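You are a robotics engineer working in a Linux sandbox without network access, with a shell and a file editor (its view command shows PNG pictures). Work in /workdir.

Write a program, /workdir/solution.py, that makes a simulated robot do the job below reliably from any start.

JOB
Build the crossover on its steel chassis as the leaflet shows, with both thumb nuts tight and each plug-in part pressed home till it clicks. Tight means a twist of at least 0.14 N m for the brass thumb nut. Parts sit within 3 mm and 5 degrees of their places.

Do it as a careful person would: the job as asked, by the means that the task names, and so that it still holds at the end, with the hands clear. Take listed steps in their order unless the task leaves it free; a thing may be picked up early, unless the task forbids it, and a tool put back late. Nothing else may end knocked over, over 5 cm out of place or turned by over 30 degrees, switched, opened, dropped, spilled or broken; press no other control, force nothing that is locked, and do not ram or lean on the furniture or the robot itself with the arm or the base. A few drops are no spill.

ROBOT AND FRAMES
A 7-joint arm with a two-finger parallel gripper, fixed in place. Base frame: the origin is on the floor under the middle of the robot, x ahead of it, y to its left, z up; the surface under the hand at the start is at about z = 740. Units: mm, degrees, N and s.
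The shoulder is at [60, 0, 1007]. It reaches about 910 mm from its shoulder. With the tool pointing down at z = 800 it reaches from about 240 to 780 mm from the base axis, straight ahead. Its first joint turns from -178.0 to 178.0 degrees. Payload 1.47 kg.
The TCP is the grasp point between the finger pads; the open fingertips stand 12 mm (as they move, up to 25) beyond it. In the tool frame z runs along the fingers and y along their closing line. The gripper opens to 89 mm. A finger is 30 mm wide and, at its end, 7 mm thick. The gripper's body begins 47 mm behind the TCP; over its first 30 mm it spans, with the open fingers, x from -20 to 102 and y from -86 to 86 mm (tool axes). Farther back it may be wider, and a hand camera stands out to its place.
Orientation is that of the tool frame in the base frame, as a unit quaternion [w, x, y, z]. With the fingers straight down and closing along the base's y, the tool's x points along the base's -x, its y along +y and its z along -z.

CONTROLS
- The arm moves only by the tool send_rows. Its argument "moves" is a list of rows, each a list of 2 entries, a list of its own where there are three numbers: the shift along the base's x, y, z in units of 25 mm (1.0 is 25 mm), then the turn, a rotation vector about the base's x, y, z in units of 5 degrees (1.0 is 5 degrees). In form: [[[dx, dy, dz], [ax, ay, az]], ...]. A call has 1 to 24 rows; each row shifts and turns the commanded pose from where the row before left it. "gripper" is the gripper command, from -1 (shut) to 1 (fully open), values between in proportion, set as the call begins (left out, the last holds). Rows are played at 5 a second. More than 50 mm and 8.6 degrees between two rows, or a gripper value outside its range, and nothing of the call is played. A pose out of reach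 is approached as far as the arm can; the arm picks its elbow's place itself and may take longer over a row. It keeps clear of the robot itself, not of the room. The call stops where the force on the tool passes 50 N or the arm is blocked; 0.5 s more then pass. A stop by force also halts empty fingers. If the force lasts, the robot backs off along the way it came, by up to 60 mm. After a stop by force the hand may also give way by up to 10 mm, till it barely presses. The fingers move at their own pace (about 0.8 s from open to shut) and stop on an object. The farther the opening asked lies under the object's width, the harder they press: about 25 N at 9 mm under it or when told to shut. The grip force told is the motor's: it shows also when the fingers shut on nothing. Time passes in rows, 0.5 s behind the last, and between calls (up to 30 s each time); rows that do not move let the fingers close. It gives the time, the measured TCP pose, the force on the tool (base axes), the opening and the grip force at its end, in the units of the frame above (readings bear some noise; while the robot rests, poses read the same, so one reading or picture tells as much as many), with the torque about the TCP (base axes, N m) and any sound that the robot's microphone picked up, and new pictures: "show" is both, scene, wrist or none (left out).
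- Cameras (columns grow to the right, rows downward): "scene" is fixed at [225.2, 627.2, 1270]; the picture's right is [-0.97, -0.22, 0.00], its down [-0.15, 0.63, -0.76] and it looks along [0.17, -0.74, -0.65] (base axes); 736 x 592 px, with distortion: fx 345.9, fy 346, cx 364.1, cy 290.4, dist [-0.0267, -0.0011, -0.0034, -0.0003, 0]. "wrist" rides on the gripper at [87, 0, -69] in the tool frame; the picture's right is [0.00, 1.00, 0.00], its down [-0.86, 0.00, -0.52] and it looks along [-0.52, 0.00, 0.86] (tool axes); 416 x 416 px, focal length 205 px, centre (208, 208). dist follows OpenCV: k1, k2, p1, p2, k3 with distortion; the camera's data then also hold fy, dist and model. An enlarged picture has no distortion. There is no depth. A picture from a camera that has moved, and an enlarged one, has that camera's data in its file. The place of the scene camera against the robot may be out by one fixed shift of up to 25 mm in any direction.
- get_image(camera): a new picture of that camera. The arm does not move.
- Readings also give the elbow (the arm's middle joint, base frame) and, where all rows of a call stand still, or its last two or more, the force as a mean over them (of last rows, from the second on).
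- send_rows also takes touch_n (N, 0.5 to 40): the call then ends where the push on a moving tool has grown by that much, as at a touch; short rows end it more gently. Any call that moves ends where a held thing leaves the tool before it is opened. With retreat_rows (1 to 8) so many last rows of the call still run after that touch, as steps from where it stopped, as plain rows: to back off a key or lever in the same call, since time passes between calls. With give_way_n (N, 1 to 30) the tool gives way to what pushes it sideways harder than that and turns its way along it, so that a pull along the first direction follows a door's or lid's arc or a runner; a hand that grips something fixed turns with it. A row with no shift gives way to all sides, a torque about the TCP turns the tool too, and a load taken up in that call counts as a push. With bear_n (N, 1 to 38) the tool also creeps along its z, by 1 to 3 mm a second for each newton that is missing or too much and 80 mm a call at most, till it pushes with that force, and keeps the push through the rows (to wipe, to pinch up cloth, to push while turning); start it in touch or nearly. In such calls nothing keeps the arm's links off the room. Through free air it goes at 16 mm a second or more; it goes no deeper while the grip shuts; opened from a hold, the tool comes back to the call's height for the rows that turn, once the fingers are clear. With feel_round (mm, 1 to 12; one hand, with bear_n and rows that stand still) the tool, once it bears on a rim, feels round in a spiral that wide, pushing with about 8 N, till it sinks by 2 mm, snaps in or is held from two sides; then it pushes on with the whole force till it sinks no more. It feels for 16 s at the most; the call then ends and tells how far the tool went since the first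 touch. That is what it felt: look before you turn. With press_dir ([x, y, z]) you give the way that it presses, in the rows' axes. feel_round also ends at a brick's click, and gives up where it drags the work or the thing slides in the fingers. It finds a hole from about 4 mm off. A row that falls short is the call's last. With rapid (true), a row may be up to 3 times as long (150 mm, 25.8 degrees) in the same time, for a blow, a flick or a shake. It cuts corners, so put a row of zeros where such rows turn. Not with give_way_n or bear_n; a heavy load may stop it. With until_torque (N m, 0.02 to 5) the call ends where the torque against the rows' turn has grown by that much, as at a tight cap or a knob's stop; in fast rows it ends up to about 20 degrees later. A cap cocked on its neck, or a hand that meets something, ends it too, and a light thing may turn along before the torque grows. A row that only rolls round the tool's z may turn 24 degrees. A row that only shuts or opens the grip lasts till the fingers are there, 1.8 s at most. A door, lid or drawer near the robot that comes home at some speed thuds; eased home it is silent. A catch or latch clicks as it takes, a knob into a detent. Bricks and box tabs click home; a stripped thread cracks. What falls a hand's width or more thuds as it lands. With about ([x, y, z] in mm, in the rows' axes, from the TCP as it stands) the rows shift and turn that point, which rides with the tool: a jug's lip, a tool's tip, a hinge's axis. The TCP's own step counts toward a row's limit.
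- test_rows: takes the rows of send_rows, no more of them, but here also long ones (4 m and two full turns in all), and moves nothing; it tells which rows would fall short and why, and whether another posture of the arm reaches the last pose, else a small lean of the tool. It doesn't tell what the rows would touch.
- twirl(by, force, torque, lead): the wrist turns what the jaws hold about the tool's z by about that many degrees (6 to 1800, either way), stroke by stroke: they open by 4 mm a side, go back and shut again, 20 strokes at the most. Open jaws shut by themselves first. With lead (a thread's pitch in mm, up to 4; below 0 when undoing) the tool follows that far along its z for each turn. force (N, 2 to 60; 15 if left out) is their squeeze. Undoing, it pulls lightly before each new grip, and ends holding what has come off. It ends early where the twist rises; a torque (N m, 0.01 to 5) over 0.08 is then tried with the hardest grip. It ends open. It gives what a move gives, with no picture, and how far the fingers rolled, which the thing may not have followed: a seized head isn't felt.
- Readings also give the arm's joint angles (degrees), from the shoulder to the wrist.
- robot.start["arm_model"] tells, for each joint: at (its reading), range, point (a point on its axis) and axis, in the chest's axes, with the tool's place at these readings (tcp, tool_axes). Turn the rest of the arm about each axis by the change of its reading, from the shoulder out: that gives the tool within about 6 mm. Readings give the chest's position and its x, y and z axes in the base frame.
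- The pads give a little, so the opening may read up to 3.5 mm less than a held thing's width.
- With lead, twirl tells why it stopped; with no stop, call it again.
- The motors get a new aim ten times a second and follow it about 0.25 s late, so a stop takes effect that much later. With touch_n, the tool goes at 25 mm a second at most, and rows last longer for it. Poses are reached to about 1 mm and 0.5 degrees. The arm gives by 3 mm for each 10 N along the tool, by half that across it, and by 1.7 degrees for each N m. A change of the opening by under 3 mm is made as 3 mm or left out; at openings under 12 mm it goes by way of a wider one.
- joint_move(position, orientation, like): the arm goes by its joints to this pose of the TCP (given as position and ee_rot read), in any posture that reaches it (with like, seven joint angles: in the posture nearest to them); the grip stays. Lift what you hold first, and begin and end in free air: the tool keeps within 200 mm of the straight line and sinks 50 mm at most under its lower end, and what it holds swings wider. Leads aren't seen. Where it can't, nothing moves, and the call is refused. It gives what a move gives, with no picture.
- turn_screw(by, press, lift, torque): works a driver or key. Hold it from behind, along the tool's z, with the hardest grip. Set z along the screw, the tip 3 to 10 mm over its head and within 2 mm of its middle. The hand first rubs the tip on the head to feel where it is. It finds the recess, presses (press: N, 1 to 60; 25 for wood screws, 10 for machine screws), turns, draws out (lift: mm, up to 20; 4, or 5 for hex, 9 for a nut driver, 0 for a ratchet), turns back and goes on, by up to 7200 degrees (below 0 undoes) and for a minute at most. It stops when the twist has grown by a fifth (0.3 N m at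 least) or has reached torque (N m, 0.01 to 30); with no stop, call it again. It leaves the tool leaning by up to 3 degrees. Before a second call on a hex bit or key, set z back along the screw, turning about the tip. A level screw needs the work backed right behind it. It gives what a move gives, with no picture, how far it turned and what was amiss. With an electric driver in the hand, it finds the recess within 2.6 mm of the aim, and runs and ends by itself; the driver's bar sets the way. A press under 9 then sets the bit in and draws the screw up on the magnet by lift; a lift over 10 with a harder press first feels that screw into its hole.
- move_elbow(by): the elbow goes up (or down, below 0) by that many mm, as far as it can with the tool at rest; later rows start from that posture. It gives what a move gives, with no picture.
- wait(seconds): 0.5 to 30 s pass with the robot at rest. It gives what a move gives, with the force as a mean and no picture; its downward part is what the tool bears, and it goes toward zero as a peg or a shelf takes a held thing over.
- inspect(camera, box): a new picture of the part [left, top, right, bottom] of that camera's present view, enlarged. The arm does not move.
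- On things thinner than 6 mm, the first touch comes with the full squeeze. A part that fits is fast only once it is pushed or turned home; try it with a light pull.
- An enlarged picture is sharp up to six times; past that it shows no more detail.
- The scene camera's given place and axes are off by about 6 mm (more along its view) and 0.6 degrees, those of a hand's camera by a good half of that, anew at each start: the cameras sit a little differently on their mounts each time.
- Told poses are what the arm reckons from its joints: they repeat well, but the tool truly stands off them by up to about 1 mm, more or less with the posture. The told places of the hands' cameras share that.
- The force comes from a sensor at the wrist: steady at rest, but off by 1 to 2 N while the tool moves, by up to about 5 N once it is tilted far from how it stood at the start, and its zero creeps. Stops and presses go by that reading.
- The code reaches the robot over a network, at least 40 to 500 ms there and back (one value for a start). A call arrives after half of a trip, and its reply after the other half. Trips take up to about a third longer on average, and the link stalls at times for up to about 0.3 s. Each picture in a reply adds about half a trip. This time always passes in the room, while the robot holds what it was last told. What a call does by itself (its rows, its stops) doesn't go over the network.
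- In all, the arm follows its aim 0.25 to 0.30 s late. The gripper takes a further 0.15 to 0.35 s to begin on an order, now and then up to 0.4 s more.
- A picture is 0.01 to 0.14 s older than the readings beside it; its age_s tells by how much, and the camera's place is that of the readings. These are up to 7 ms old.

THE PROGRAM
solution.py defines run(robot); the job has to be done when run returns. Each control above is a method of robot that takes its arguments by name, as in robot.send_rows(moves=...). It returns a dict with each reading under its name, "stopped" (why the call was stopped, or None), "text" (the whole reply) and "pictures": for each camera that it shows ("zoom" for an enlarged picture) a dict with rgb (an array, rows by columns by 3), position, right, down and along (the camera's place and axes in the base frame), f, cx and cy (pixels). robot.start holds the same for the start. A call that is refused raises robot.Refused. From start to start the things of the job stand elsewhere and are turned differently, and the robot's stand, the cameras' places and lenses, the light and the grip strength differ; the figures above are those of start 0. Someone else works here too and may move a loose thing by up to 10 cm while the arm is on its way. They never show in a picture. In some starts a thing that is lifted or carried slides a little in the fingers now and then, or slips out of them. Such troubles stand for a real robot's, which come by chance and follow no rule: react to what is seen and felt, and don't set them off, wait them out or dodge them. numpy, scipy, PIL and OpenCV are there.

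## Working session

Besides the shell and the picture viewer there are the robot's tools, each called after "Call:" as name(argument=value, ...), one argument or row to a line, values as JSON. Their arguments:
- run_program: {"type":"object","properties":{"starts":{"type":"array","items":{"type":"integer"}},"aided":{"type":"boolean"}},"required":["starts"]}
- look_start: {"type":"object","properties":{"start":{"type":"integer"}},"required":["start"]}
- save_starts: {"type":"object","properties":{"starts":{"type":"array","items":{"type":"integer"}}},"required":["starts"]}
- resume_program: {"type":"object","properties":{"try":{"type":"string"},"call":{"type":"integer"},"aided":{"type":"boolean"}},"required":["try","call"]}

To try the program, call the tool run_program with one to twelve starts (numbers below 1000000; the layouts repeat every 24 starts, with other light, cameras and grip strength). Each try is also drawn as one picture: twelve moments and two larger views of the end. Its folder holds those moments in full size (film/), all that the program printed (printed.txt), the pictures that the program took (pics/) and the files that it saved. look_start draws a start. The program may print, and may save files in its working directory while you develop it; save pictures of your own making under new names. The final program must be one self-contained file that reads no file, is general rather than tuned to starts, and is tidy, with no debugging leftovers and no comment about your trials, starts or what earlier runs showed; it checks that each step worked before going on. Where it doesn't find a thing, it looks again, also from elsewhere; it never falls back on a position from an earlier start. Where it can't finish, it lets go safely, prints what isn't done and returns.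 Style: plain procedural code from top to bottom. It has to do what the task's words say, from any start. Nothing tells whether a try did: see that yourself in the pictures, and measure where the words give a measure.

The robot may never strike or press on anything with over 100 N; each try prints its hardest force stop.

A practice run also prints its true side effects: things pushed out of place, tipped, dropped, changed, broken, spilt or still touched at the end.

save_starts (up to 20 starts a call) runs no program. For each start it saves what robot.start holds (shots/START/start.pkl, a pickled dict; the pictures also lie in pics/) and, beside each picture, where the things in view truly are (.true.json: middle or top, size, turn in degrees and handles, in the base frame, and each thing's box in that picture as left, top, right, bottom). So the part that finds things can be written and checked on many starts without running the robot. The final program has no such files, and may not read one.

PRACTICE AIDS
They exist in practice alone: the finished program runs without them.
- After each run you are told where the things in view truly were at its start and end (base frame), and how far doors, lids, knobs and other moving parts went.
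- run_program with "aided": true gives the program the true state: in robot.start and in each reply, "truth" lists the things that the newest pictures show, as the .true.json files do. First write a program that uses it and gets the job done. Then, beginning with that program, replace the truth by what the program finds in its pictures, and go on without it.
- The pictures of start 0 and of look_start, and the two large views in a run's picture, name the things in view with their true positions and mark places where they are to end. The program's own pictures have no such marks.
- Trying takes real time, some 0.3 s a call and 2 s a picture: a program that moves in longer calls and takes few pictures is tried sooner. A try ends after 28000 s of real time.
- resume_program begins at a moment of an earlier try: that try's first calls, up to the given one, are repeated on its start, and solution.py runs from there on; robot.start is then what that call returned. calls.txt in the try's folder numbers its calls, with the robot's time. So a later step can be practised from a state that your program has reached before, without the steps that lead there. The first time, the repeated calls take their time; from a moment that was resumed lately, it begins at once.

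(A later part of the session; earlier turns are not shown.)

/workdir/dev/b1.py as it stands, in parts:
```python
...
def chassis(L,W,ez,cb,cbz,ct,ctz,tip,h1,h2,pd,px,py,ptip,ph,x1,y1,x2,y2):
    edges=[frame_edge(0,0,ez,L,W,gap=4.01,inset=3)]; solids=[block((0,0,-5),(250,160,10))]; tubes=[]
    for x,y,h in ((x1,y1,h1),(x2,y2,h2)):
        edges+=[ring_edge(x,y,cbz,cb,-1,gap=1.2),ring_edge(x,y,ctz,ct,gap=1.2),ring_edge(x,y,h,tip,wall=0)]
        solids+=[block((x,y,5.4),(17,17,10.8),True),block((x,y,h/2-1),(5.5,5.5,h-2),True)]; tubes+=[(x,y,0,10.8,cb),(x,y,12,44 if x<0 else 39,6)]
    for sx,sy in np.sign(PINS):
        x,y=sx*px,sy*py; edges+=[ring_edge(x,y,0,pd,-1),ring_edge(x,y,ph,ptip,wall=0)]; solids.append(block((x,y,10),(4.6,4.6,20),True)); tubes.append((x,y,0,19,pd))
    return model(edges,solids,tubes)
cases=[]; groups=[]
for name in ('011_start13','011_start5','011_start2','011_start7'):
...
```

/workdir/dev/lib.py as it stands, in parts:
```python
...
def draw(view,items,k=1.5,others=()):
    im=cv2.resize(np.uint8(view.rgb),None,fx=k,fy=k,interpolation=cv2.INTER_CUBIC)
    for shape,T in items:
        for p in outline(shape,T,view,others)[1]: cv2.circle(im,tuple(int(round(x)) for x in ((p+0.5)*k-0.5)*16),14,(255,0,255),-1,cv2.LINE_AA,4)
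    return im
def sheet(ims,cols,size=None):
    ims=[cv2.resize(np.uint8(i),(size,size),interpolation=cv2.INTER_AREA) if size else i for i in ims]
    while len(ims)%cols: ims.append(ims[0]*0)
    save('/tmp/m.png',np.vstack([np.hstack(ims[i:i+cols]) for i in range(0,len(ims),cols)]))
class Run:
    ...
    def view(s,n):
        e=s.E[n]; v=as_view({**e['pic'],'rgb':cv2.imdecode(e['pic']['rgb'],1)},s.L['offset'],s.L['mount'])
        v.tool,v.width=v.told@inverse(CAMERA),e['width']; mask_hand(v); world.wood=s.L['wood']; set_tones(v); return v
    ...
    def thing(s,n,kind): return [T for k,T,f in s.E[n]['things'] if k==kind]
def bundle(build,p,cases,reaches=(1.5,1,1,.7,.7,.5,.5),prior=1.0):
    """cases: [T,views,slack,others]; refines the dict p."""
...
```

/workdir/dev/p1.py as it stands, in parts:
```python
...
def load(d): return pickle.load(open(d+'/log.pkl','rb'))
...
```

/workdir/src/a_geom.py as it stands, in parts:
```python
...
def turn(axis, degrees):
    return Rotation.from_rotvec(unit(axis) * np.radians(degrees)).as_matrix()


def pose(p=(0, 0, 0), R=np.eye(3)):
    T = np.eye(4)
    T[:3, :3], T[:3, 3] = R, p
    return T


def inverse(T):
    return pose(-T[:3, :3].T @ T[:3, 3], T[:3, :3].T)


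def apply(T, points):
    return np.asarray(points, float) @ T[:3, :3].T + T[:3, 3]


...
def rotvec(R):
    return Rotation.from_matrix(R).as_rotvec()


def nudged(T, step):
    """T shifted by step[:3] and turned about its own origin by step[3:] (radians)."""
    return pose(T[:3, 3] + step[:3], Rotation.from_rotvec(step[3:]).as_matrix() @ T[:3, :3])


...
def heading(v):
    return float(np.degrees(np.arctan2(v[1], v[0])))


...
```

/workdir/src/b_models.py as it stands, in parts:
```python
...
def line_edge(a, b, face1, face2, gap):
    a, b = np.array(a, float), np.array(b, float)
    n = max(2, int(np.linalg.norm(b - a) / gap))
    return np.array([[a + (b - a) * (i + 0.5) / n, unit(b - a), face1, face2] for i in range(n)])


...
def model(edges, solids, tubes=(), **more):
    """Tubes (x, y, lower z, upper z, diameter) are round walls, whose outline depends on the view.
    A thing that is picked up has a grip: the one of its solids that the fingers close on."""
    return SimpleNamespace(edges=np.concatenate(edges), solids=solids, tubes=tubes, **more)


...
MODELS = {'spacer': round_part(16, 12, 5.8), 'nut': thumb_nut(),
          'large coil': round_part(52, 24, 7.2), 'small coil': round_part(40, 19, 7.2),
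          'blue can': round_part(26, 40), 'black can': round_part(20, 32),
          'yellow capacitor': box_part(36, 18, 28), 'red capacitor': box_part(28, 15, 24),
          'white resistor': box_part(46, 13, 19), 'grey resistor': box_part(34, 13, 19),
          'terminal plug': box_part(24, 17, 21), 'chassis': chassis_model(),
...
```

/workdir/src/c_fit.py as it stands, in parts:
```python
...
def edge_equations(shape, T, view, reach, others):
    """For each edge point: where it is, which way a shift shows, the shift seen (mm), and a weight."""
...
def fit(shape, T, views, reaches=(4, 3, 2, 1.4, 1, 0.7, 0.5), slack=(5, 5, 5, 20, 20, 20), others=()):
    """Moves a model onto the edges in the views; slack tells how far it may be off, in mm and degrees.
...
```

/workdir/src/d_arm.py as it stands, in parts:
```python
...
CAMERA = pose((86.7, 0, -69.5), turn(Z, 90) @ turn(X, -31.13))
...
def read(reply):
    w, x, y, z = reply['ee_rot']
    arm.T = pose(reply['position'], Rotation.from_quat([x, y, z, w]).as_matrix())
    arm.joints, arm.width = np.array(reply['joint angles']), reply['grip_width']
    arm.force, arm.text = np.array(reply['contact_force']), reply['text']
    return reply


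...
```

View /tmp/m.png

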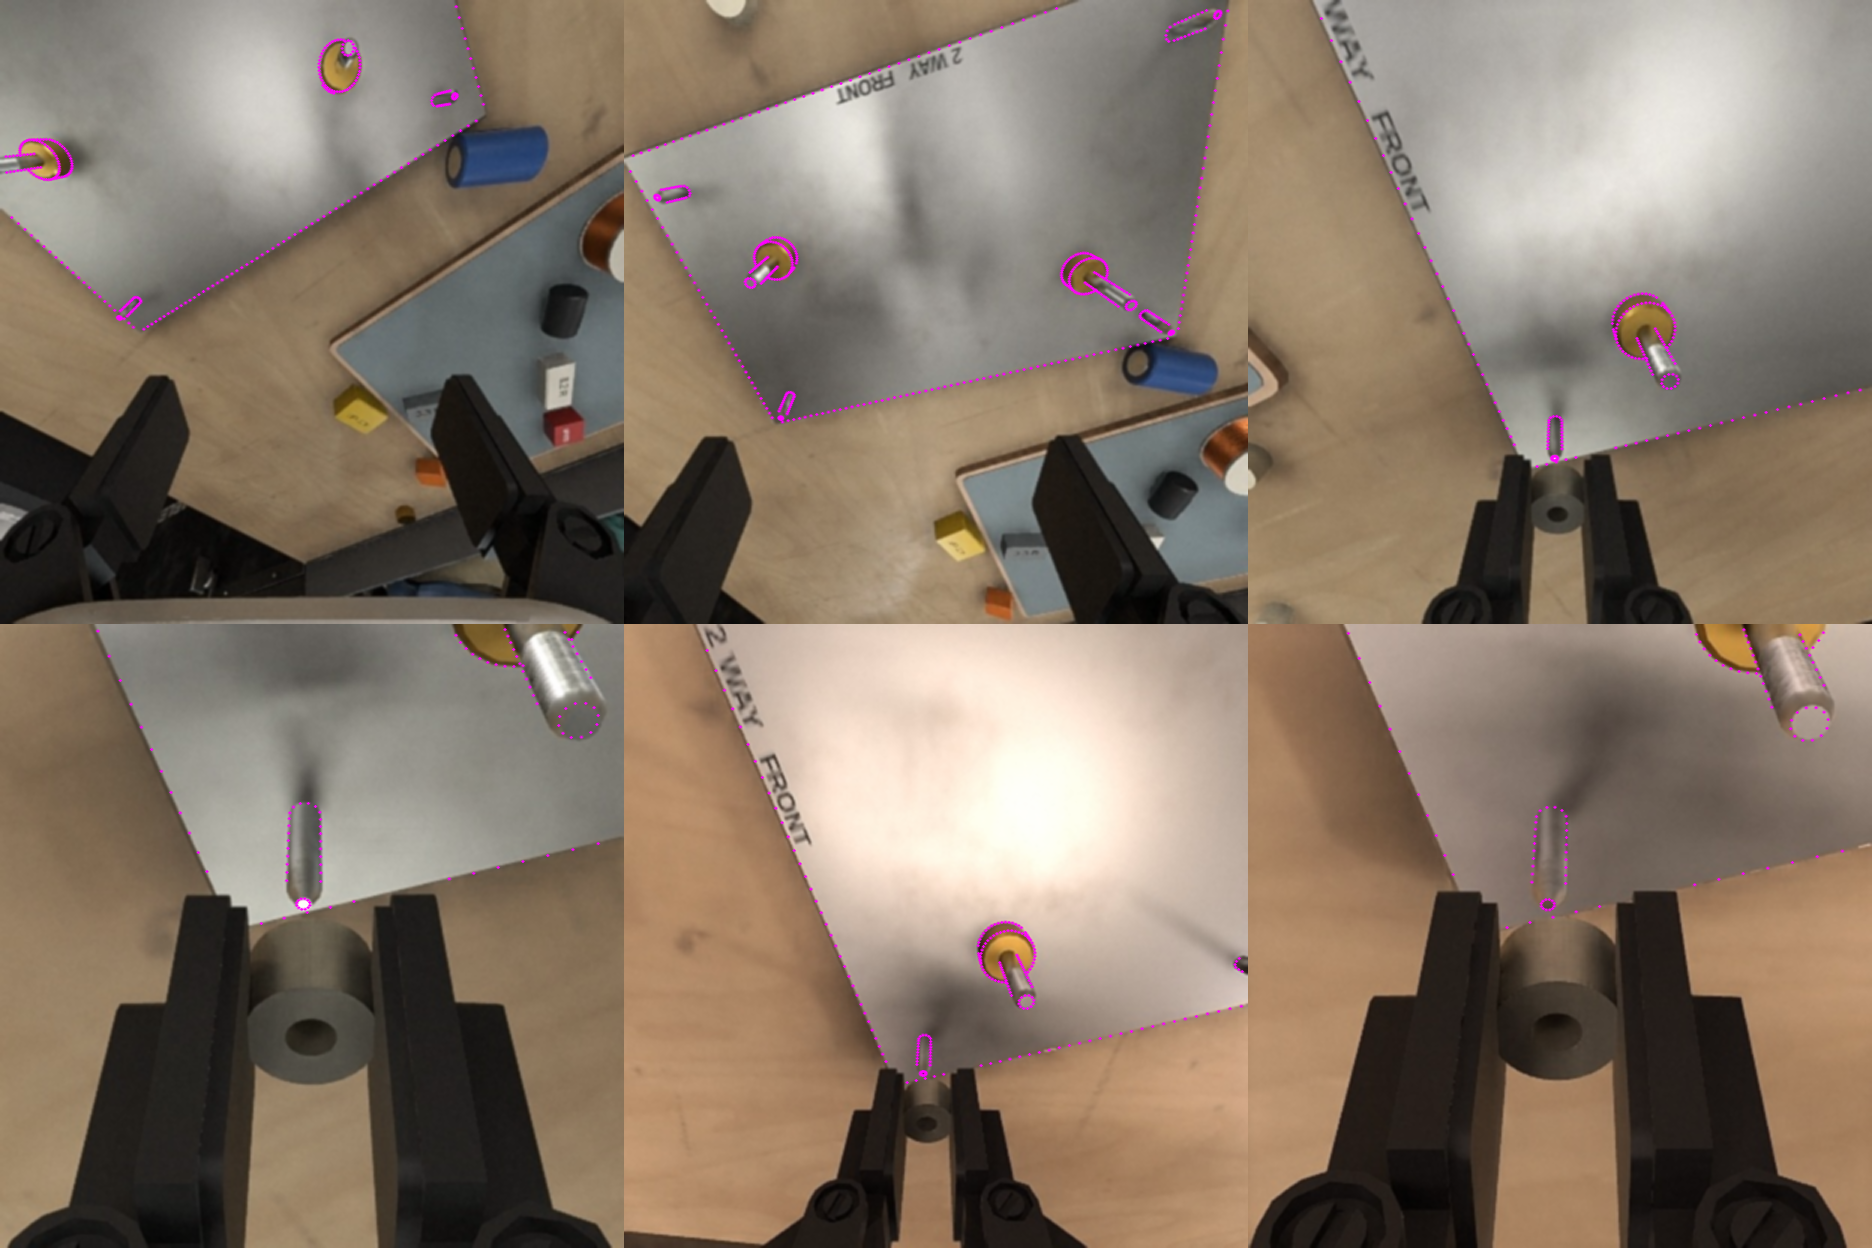

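```bash
cd /workdir && export OMP_NUM_THREADS=1 OPENBLAS_NUM_THREADS=1 && for s in 2 5 7; do grep -E '^\* [0-9]+ (calib|chassis|drag)' runs/011_start$s/trace.txt; done; cat > /tmp/a.py <<'EOF'
exec(open('/workdir/dev/lib.py').read())
M=pickle.load(open('/workdir/dev/mounts_c.pkl','rb'))
for s in (2,5,7,13): print(s,M[s][0][:3,3],np.degrees(rotvec(M[s][0][:3,:3])))
ims=[]
for s in (2,7):
    r=Run(f'011_start{s}'); ns=sorted(r.E)[:6]
    lines = [((-11, 45, 11), (11, 45, 11)), ((-15, 45, 7), (-15, 45, -22)), ((15, 46, 11), (15, 50, 11)), ((15, 52.1, 8), (15, 52.1, -4))]
    fingers = model([line_edge(*np.multiply(line, (1, side, 1)), X, X, 0.7) for line in lines for side in (-1, 1)], [])
    for n in ns[:4]:
        v=r.view(n); v.T=CAMERA@r.L['mount']; v.masked*=0; ims.append(draw(v,[(fingers,np.eye(4))]))
r=Run('011_start2')
for n in sorted(r.E)[-2:]: ims.append(draw(r.view(n),[(MODELS['board'],r.thing(n,'board')[0])]))
r=Run('011_start7')
for n in sorted(r.E)[-2:]: ims.append(draw(r.view(n),[(MODELS['chassis'],r.thing(n,'chassis')[0])]))
sheet(ims,4,480)
EOF
python3 /tmp/a.py
```

```text
* 10 calib 0.48 [-1.23 0.05 -3.3]
* 36 chassis 0.40 [621.6 20.0 753.1]
* 10 calib 0.71 [2.71 1.19 -5.0]
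* 36 chassis 0.44 [571.3 132.2 751.1]
* 10 calib 0.69 [2.40 -2.27 2.74]
* 36 chassis 0.42 [719.0 186.4 749.5]
* 46 drag [-43.3 -12.2 0.00] [0.74 5.1 -0.00] -1.94 0.42
2 [-2.96  0.52  3.08] [-0.31  0.08  0.  ]
5 [ 2.53  1.7  -3.84] [0.47 0.09 0.04]
7 [ 2.45 -2.74  4.17] [ 0.11 -0.05 -0.03]
13 [ 0.37 -0.93  6.62] [0.08 0.17 0.11]
```

View /tmp/m.png

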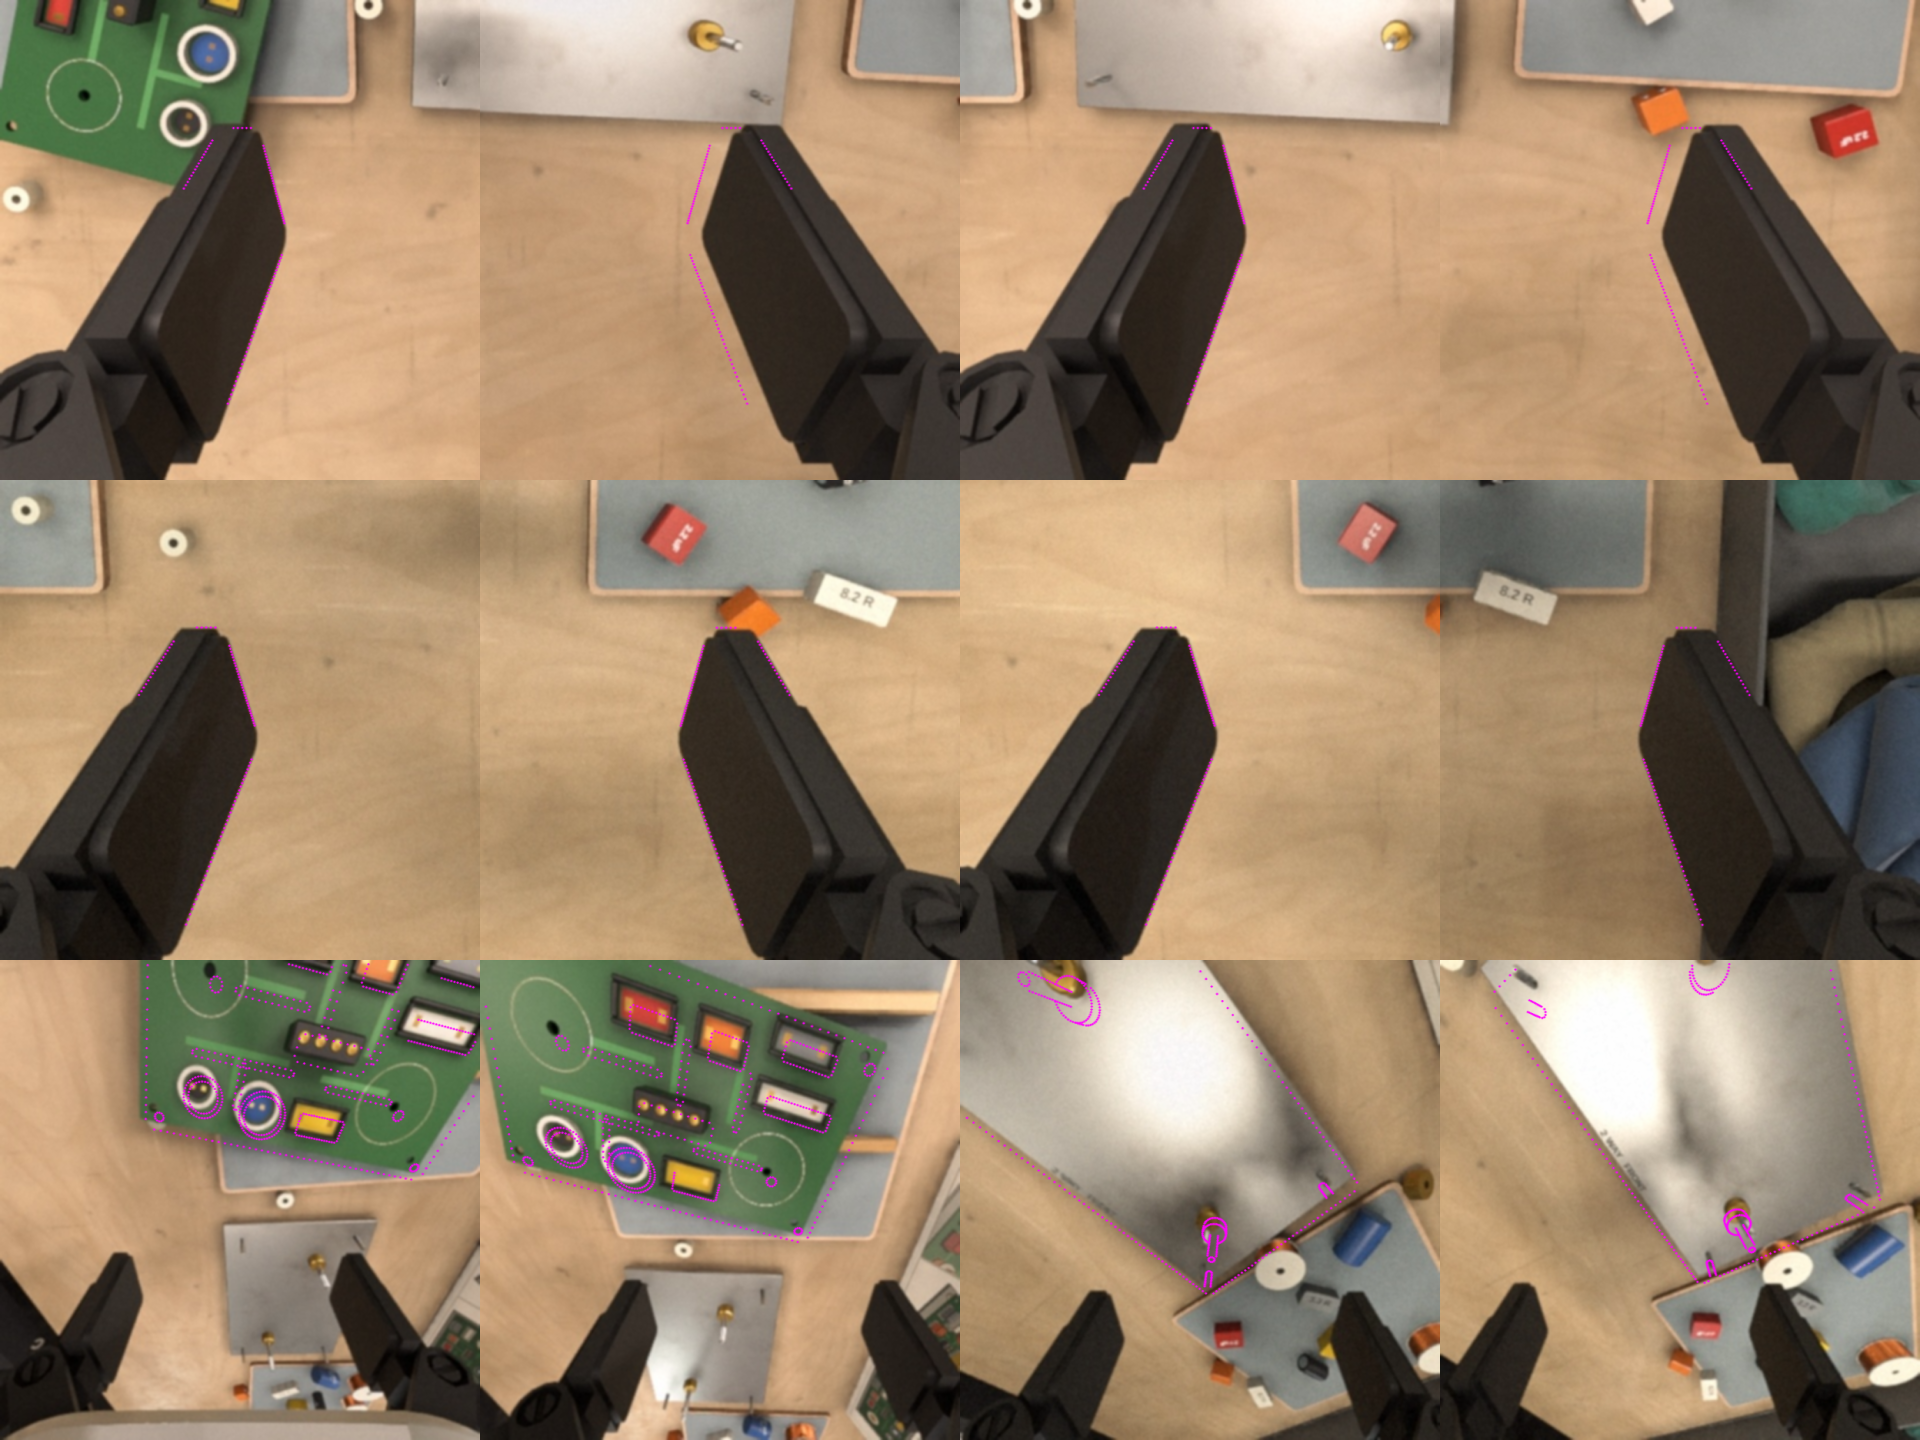

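```bash
cd /workdir && export OMP_NUM_THREADS=1 OPENBLAS_NUM_THREADS=1 && cat > dev/b2.py <<'EOF'
exec(open('/workdir/dev/lib.py').read())
def fingers(py,pz,px,mx,mz,my,mx2=15):
    lines=[((-11,py,pz),(11,py,pz)),((-px,py,7),(-px,py,-22)),((mx,47.5,mz),(mx,50.5,mz)),((mx,my,9),(mx,my,-4))]
    return model([line_edge(*np.multiply(line,(1,side,1)),X,X,0.701) for line in lines for side in (-1,1)],[])
cases=[]; R={}
for s in (2,5,7,13):
    r=R[s]=Run(f'011_start{s}'); vs=[r.view(n) for n in sorted(r.E)[:6]]
    for v in vs: v.T=CAMERA; v.masked*=0
    sh=fingers(44.45,11,15,15,11,52)
    T,sup=max((fit(sh,pose(g),vs[:2],(3,2,1.5,1,.7,.5),(5,5,5,.03,.03,.03)) for g in itertools.product((-4,0,4),(-3,0,3),(-4,0,4))),key=lambda f:f[1]); print(s,T[:3,3],sup)
    cases.append([T,vs,(5,5,5,.03,.03,.03),()])
p=bundle(lambda **k:fingers(py=44.45,px=15,pz=11,**k),dict(mx=15,mz=11,my=52),cases,(1,.7,.5,.5,.4,.4))
sh=fingers(py=44.45,px=15,pz=11,**p)
ims=[]
for s,c in zip(R,cases):
    m=inverse(c[0]@CAMERA)@CAMERA; print(s,m[:3,3],R[s].L['mount'][:3,3])
    # the mount that the chassis views call for
    r=R[s]; ns=sorted(r.E); use=[]
    for w in r.notes:
        n=int(w[1])
        if w[2]=='chassis' or (w[2]=='plate' and w[3]=='chassis' and r.E[n]['held']=='spacer'): use+=ns[ns.index(n)-1:ns.index(n)+1]
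    if len(use)>4:
        exec(open('/workdir/dev/b1.py').read().split('cases=[]')[0].split('\n',1)[1])
        ch=chassis(248,158,0,17.9,1.4,18,11,3.9,48,43,5,105,60,1.9,22,-70,25,75,-22); vs=[r.view(n) for n in use]; T=r.thing(use[-1],'chassis')[0].copy(); T[2,3]=751; T[:3,:3]=turn(Z,heading(T[:3,0])); mm=m.copy()
        for reach in (3,2,1.5,1,1,.7,.7,.7):
            H=np.diag(np.r_[0,0,1e9,1e12,1e12,0,[0.01]*3,[1e3]*3]); g=np.zeros(12); sup=[]
            for v in vs:
                v.T=v.told@mm; P,W,sf,w=edge_equations(ch,T,v,reach,())
                J=np.c_[W,np.cross(P-T[:3,3],W),-W@v.told[:3,:3],-np.cross(P-v.T[:3,3],W)@v.told[:3,:3]]; H+=(J.T*w)@J; g+=J.T@(w*sf); sup.append(w.mean())
            d=np.linalg.solve(H,g); T=nudged(T,d[:6]); mm=nudged(mm,d[6:])
        print('   chassis says',mm[:3,3],np.degrees(rotvec(mm[:3,:3])),'TCP seen at',apply(CAMERA@mm@inverse(m)@inverse(CAMERA),[0,0,0]),np.mean(sup))
v=cases[1][1][0]; v.rgb=255*(v.rgb/255)**0.5; w=cases[1][1][1]; w.rgb=255*(w.rgb/255)**0.5
sheet([draw(x,[(sh,cases[1][0])],3)[250:1200,250:1000] for x in (v,w)],2)
EOF
python3 dev/b2.py
```

```text
2 [ 3.14  2.83 -1.32] 0.7923116096081146
5 [-0.51 -2.7   3.82] 0.8364218826738816
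7 [ 0.35 -2.35 -4.48] 0.718752203057519
13 [ 3.21 -0.64 -5.91] 0.7840001475329504
mx=14.83(0.19) mz=10.68(0.21) my=51.89(0.14) support 0.83
2 [-2.83  2.14  2.79] [-1.23  0.05 -3.35]
5 [ 2.68  1.73 -3.46] [ 2.71  1.19 -4.99]
   chassis says [ 2.51  2.16 -4.45] [ 0.38  0.21 -0.01] TCP seen at [ 0.62  0.23 -0.49] 0.6018053469717294
7 [ 2.38 -1.82  4.08] [ 2.4  -2.27  2.74]
13 [ 0.63 -0.12  6.81] [ 0.65 -0.69  5.4 ]
   chassis says [ 0.46 -0.28  6.2 ] [-0.02  0.16  0.19] TCP seen at [ 0.43 -0.03 -0.46] 0.6193016596073531
```

View /tmp/m.png

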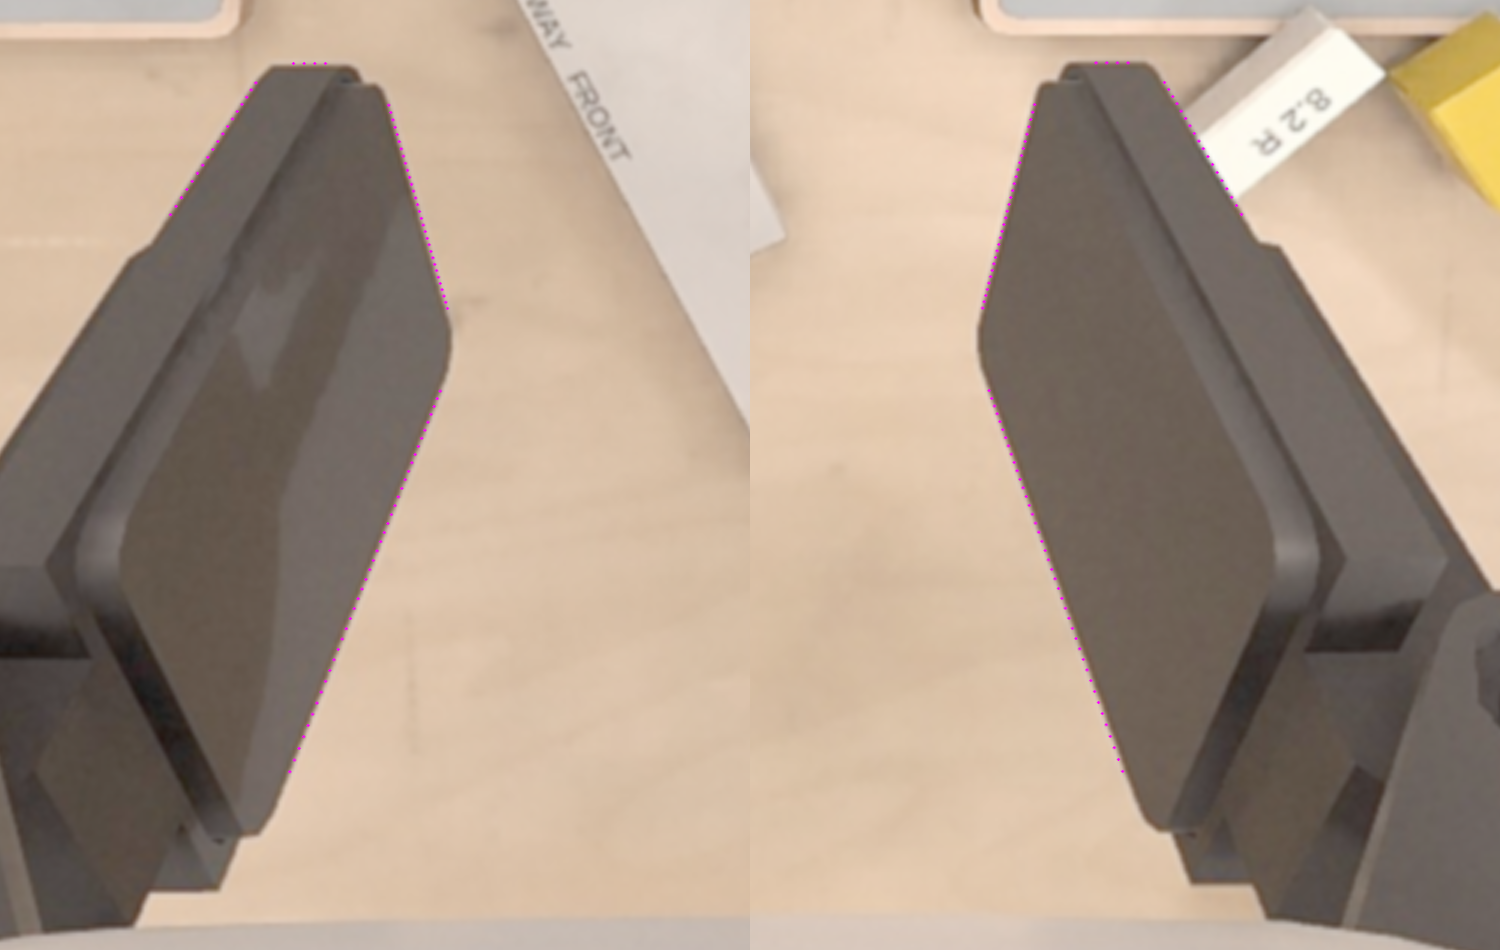

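```bash
cd /workdir && ls -la && wc -l src/*.py dev/*.py && cat build.sh && cat src/a_geom.py src/b_models.py
```

```text
total 116
drwxr-xr-x  8 agent agent  4096 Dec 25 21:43 .
drwxr-xr-x 22 root  root   4096 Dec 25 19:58 ..
-rwxr-xr-x  1 agent agent    69 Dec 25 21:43 build.sh
drwxr-xr-x  2 agent agent  4096 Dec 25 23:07 dev
drwxr-xr-x  2 agent agent  4096 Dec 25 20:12 pics
drwxr-xr-x 33 agent agent  4096 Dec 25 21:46 runs
drwxr-xr-x 22 agent agent  4096 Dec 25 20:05 shots
-rw-r--r--  1 agent agent 72581 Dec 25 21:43 solution.py
drwxr-xr-x  2 agent agent  4096 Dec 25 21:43 src
drwxr-xr-x  3 agent agent  4096 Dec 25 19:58 start0
-rw-r--r--  1 agent agent   565 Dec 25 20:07 sv.py
   110 src/a_geom.py
   146 src/b_models.py
   163 src/c_fit.py
   260 src/d_arm.py
   186 src/e_survey.py
   190 src/f_look.py
   142 src/g_plan.py
   182 src/h_act.py
    93 src/i_job.py
    22 dev/b1.py
    33 dev/b2.py
    33 dev/c1.py
    22 dev/data.py
    12 dev/ed.py
    17 dev/f1.py
     9 dev/f2.py
    32 dev/f3.py
    39 dev/f4.py
    16 dev/f5.py
    18 dev/f6.py
    33 dev/geo1.py
    39 dev/geo2.py
    20 dev/geo3.py
    19 dev/geo4.py
    17 dev/k1.py
    17 dev/k2.py
    49 dev/lib.py
    36 dev/log.py
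    17 dev/m1.py
    14 dev/m2.py
    27 dev/mock.py
    13 dev/mont.py
    34 dev/p1.py
    65 dev/s1.py
    21 dev/s2.py
     8 dev/sheet.py
    39 dev/t1.py
    13 dev/u.py
    41 dev/v1.py
    11 dev/v2.py
    15 dev/v3.py
    72 dev/x0.py
  2345 total
#!/bin/sh
cd /workdir; cat src/[a-z]*.py dev/log.py $1 > solution.py
"""Builds the loudspeaker crossover on its chassis, in the order of the leaflet."""
import functools
import itertools
from types import SimpleNamespace

import cv2
import numpy as np
from scipy.spatial.transform import Rotation

# ---------------------------------------------------------------- geometry
# Poses are 4 x 4 matrices; lengths are mm, angles degrees.

X, Y, Z = np.eye(3)


def unit(v):
    v = np.asarray(v, float)
    return v / np.maximum(np.linalg.norm(v, axis=-1, keepdims=True), 1e-9)


def turn(axis, degrees):
    return Rotation.from_rotvec(unit(axis) * np.radians(degrees)).as_matrix()


def pose(p=(0, 0, 0), R=np.eye(3)):
    T = np.eye(4)
    T[:3, :3], T[:3, 3] = R, p
    return T


def inverse(T):
    return pose(-T[:3, :3].T @ T[:3, 3], T[:3, :3].T)


def apply(T, points):
    return np.asarray(points, float) @ T[:3, :3].T + T[:3, 3]


def shifted(T, shift):
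    return pose(T[:3, 3] + shift, T[:3, :3])


def rotvec(R):
    return Rotation.from_matrix(R).as_rotvec()


def nudged(T, step):
    """T shifted by step[:3] and turned about its own origin by step[3:] (radians)."""
    return pose(T[:3, 3] + step[:3], Rotation.from_rotvec(step[3:]).as_matrix() @ T[:3, :3])


def angle(a, b):
    return float(np.degrees(np.arccos(np.clip(unit(a) @ unit(b), -1, 1))))


def swing(a, b):
    """The least turn that takes the direction a to b."""
    return turn(np.cross(a, b), angle(a, b))


def heading(v):
    return float(np.degrees(np.arctan2(v[1], v[0])))


def wrap(degrees):
    return (degrees + 180) % 360 - 180


def block(middle, size, is_round=False):
    """A solid: a box, or a cylinder along z."""
    return pose(middle), np.array(size, float) / 2, is_round


def placed(T, solids):
    return [(T @ S, half, is_round) for S, half, is_round in solids]


def underside(solids):
    """The height of the lowest point of some solids."""
    return min(S[2, 3] - (half[0] * np.hypot(*S[2, :2]) + half[2] * abs(S[2, 2]) if is_round else np.abs(S[2, :3]) @ half)
               for S, half, is_round in solids)


def distance(solids, points):
    """Signed distance from each point to the nearest of the solids."""
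    nearest = np.full(len(points), 1e3)
    for S, half, is_round in solids:
        q = np.abs((points - S[:3, 3]) @ S[:3, :3])
        if is_round:
            q = np.stack([np.hypot(q[:, 0], q[:, 1]) - half[0], q[:, 2] - half[2]], 1)
        else:
            q = q - half
        gap = np.linalg.norm(np.maximum(q, 0), axis=1) + np.minimum(q.max(1), 0)
        nearest = np.minimum(nearest, gap)
    return nearest


def hidden(solids, eye, points):
    """Which of the points lie behind one of the solids as seen from the eye."""
    behind = np.zeros(len(points), bool)
    for S, half, is_round in solids:
        o, d = (eye - S[:3, 3]) @ S[:3, :3], (points - eye) @ S[:3, :3] + 1e-9
        a, b = (-half - o) / d, (half - o) / d
        enter, leave = np.minimum(a, b).max(1), np.maximum(a, b).min(1)
        if is_round:
            dd, od = (d[:, :2] ** 2).sum(1), d[:, :2] @ o[:2]
            root = np.sqrt(np.maximum(od ** 2 - dd * (o[:2] @ o[:2] - half[0] ** 2), 0))
            enter, leave = np.maximum(enter, (-od - root) / dd), np.minimum(leave, (root - od) / dd)
        behind |= (np.minimum(leave, 1) - np.maximum(enter, 0)) * np.linalg.norm(d, axis=1) > 1.0
    return behind

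# ---------------------------------------------------------------- what the things look like
# An edge is a row of sample points: place, direction, and the normals of the two faces that meet.

def line_edge(a, b, face1, face2, gap):
    a, b = np.array(a, float), np.array(b, float)
    n = max(2, int(np.linalg.norm(b - a) / gap))
    return np.array([[a + (b - a) * (i + 0.5) / n, unit(b - a), face1, face2] for i in range(n)])


def ring_edge(x, y, z, diameter, up=1, wall=1, gap=2.0):
    """A rim of a cylinder (wall=1), or of a hole or mark (wall=0), on a top (up=1) or bottom (-1)."""
    n = max(12, int(np.pi * diameter / gap))
    rows = []
    for a in np.arange(n) * 2 * np.pi / n:
        out = np.array([np.cos(a), np.sin(a), 0])
        rows.append([out * diameter / 2 + (x, y, z), np.cross(Z, out), up * Z, out if wall else up * Z])
    return np.array(rows)


def frame_edge(x, y, z, length, width, up=1, wall=1, gap=2.0, inset=0.5):
    """The same for the four sides of a rectangle, left out near its corners."""
    rows = []
    for out, along, reach, run in ((X, Y, length, width), (Y, X, width, length)):
        for side in (-1, 1):
            middle, arm = out * side * reach / 2 + (x, y, z), along * (run / 2 - inset)
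            rows.append(line_edge(middle - arm, middle + arm, up * Z, out * side if wall else up * Z, gap))
    return np.concatenate(rows)


def box_edges(length, width, height, gap=2.0):
    rows = [frame_edge(0, 0, up * height / 2, length, width, up, gap=gap, inset=1.5) for up in (-1, 1)]
    for sx, sy in itertools.product((-1, 1), repeat=2):
        corner = np.array([sx * length / 2, sy * width / 2, 0])
        rows.append(line_edge(corner - Z * (height / 2 - 1.5), corner + Z * (height / 2 - 1.5), sx * X, sy * Y, gap))
    return rows


def model(edges, solids, tubes=(), **more):
    """Tubes (x, y, lower z, upper z, diameter) are round walls, whose outline depends on the view.
    A thing that is picked up has a grip: the one of its solids that the fingers close on."""
    return SimpleNamespace(edges=np.concatenate(edges), solids=solids, tubes=tubes, **more)


def squarest(shape, way):
    """The normal of a thing's faces that is nearest to a direction in its own frame."""
    if shape.is_round and abs(way[2]) < 0.7:
        return unit(way * (1, 1, 0))
    return max(Z, -Z, *([] if shape.is_round else [X, -X, Y, -Y]), key=lambda normal: normal @ way)


PINS = [(-105, -60), (105, -60), (105, 60), (-105, 60)]
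STUDS = {'large coil': (-70, 25, 48), 'small coil': (75, -22, 43)}     # place and height over the plate
SOCKETS = {'blue can': (30, 44), 'black can': (74, 40), 'yellow capacitor': (-16, 45), 'red capacitor': (24, -45),
           'white resistor': (-72, -24), 'grey resistor': (-68, -55), 'terminal plug': (-20, -45)}
PRINTED = ('yellow capacitor', 'red capacitor', 'white resistor', 'grey resistor')
MAT, PLATE, PIN, SPACER, BOARD, SOCKET = 8, 8, 22, 12, 3, 5      # heights
HANDLE = (44, 14, 20)      # the block in the middle of the board


def round_part(diameter, height, bore=0.0):
    edges = [ring_edge(0, 0, up * height / 2, diameter, up) for up in (-1, 1)]
    if bore:
        edges += [ring_edge(0, 0, up * height / 2, bore, up, wall=0, gap=1.0) for up in (-1, 1)]
    size = np.array([diameter, diameter, height], float)
    return model(edges, [block((0, 0, 0), size, True)], [(0, 0, -height / 2, height / 2, diameter)],
                 size=size, is_round=True, grip=0)


def thumb_nut():
    """A knurled head on a short neck, which goes down."""
    edges = [ring_edge(0, 0, 6.5, 21.6), ring_edge(0, 0, -3.5, 21.6, -1), ring_edge(0, 0, -6.5, 14, -1)]
    edges += [ring_edge(0, 0, up * 6.5, 6.4, up, wall=0, gap=1.0) for up in (-1, 1)]
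    solids = [block((0, 0, 1.5), (21.6, 21.6, 10), True), block((0, 0, -5), (14, 14, 3), True)]
    return model(edges, solids, [(0, 0, -3.5, 6.5, 21.6), (0, 0, -7, -3.5, 14)],
                 size=np.array([21.6, 21.6, 13]), is_round=True, grip=0)


def box_part(*size):
    return model(box_edges(*size), [block((0, 0, 0), size)], size=np.array(size, float), is_round=False, grip=0)


def chassis_model():
    """Its origin is the middle of the plate's upper face."""
    edges = [frame_edge(0, 0, -0.4, 250, 160, gap=4, inset=3)]
    solids, tubes = [block((0, 0, -PLATE / 2), (250, 160, PLATE))], []
    for x, y, height in STUDS.values():
        edges += [ring_edge(x, y, 1.2, 18, -1, gap=1.2), ring_edge(x, y, SPACER - 1.2, 18, gap=1.2),
                  ring_edge(x, y, height, 4, wall=0)]
        solids += [block((x, y, SPACER / 2 - 0.6), (18, 18, SPACER - 1.2), True), block((x, y, height / 2), (6, 6, height), True)]
        tubes += [(x, y, 0, SPACER - 1.2, 18), (x, y, SPACER, height - 2, 6)]
    for x, y in PINS:
        edges.append(ring_edge(x, y, 0, 5, -1))
        solids.append(block((x, y, PIN / 2), (5, 5, PIN), True))
        tubes.append((x, y, 0, PIN - 3, 5))
    return model(edges, solids, tubes, size=np.array([250, 160, PLATE]))


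def board_model():
    """Its origin is the middle of the upper face."""
    edges = [frame_edge(0, 0, 0, 230, 140, wall=0, gap=5, inset=4), frame_edge(0, 0, HANDLE[2], *HANDLE[:2], wall=0, gap=4)]
    edges += [ring_edge(x, y, 0, 6.4, wall=0) for x, y in PINS]
    edges += [ring_edge(x, y, 0, 7.2, wall=0) for x, y, _ in STUDS.values()]
    tracks = [(-35, 18, 50, 4.2), (50, 14, 70, 4.2), (40, -22, 46, 4.2), (-35, -20, 4.2, 36), (4, -26, 4.2, 36), (50, 29, 4.2, 30)]
    edges += [frame_edge(x, y, 0, length, width, wall=0, gap=4) for x, y, length, width in tracks]
    solids = [block((0, 0, -BOARD / 2), (230, 140, BOARD)), block((0, 0, HANDLE[2] / 2), HANDLE)]
    for name, (x, y) in SOCKETS.items():
        length, width, _ = MODELS[name].size
        if MODELS[name].is_round:
            edges += [ring_edge(x, y, SOCKET, length + more, wall=0) for more in (0.8, 7.2)]
            continue
        edges.append(frame_edge(x, y, 0, length - 2, width - 2, wall=0))
        for side in (-1, 1):
            solids += [block((x, y + side * (width / 2 + 2), SOCKET / 2), (length + 7, 3, SOCKET)),
                       block((x + side * (length / 2 + 2), y, SOCKET / 2), (3, width, SOCKET))]
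    return model(edges, solids, size=np.array([230, 140, BOARD]), is_round=False, grip=1)


def mat_model(length, width, sticks=()):
    """Its origin is the middle of the upper face, which is grey-blue inside a wooden rim."""
    edges = [frame_edge(0, 0, 0, length - 8, width - 8, wall=0, gap=5, inset=8)]
    edges += [frame_edge(x, 40, 12, 10, 160, wall=0, gap=5) for x in sticks]
    solids = [block((0, 0, -MAT / 2), (length, width, MAT))] + [block((x, 40, 6), (10, 160, 12)) for x in sticks]
    return model(edges, solids, size=np.array([length, width, MAT]))


MODELS = {'spacer': round_part(16, 12, 5.8), 'nut': thumb_nut(),
          'large coil': round_part(52, 24, 7.2), 'small coil': round_part(40, 19, 7.2),
          'blue can': round_part(26, 40), 'black can': round_part(20, 32),
          'yellow capacitor': box_part(36, 18, 28), 'red capacitor': box_part(28, 15, 24),
          'white resistor': box_part(46, 13, 19), 'grey resistor': box_part(34, 13, 19),
          'terminal plug': box_part(24, 17, 21), 'chassis': chassis_model(),
          'parts mat': mat_model(240, 240), 'board rest': mat_model(260, 240, (-40, 40))}
MODELS['board'] = board_model()


# Colours against that of the bench's wood, as logarithms: red over green, green over blue, and
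# brightness; then how far each may stray.
NEUTRAL, BLUE_GREY = ((-0.14, -0.21, 0.3), (0.035, 0.04, 0.6)), ((-0.21, -0.25, 0.0), (0.035, 0.04, 0.5))
WHITE = ((-0.135, -0.165, 0.45), (0.04, 0.045, 0.35))
TONES = {'wood': ((0, 0, 0), (0.05, 0.06, 0.35)), 'chassis': NEUTRAL, 'parts mat': BLUE_GREY, 'board rest': BLUE_GREY,
         'board': ((-0.42, 0.07, -0.4), (0.17, 0.13, 0.6)), 'large coil': WHITE, 'small coil': WHITE, 'white resistor': WHITE,
         'spacer': ((-0.11, -0.12, 0.35), (0.04, 0.045, 0.35)), 'nut': ((0.07, 0.5, -0.3), (0.12, 0.22, 1.0)),
         'blue can': ((-0.5, -0.65, -0.4), (0.22, 0.2, 0.8)), 'black can': ((-0.13, -0.22, -1.2), (0.08, 0.08, 0.55)),
         'yellow capacitor': ((0.02, 0.9, 0.2), (0.11, 0.4, 0.5)), 'red capacitor': ((0.75, -0.15, -0.6), (0.4, 0.14, 0.8)),
         'grey resistor': ((-0.16, -0.22, -0.25), (0.025, 0.03, 0.35)), 'terminal plug': ((0.45, 0.5, -0.2), (0.2, 0.3, 0.6))}
```

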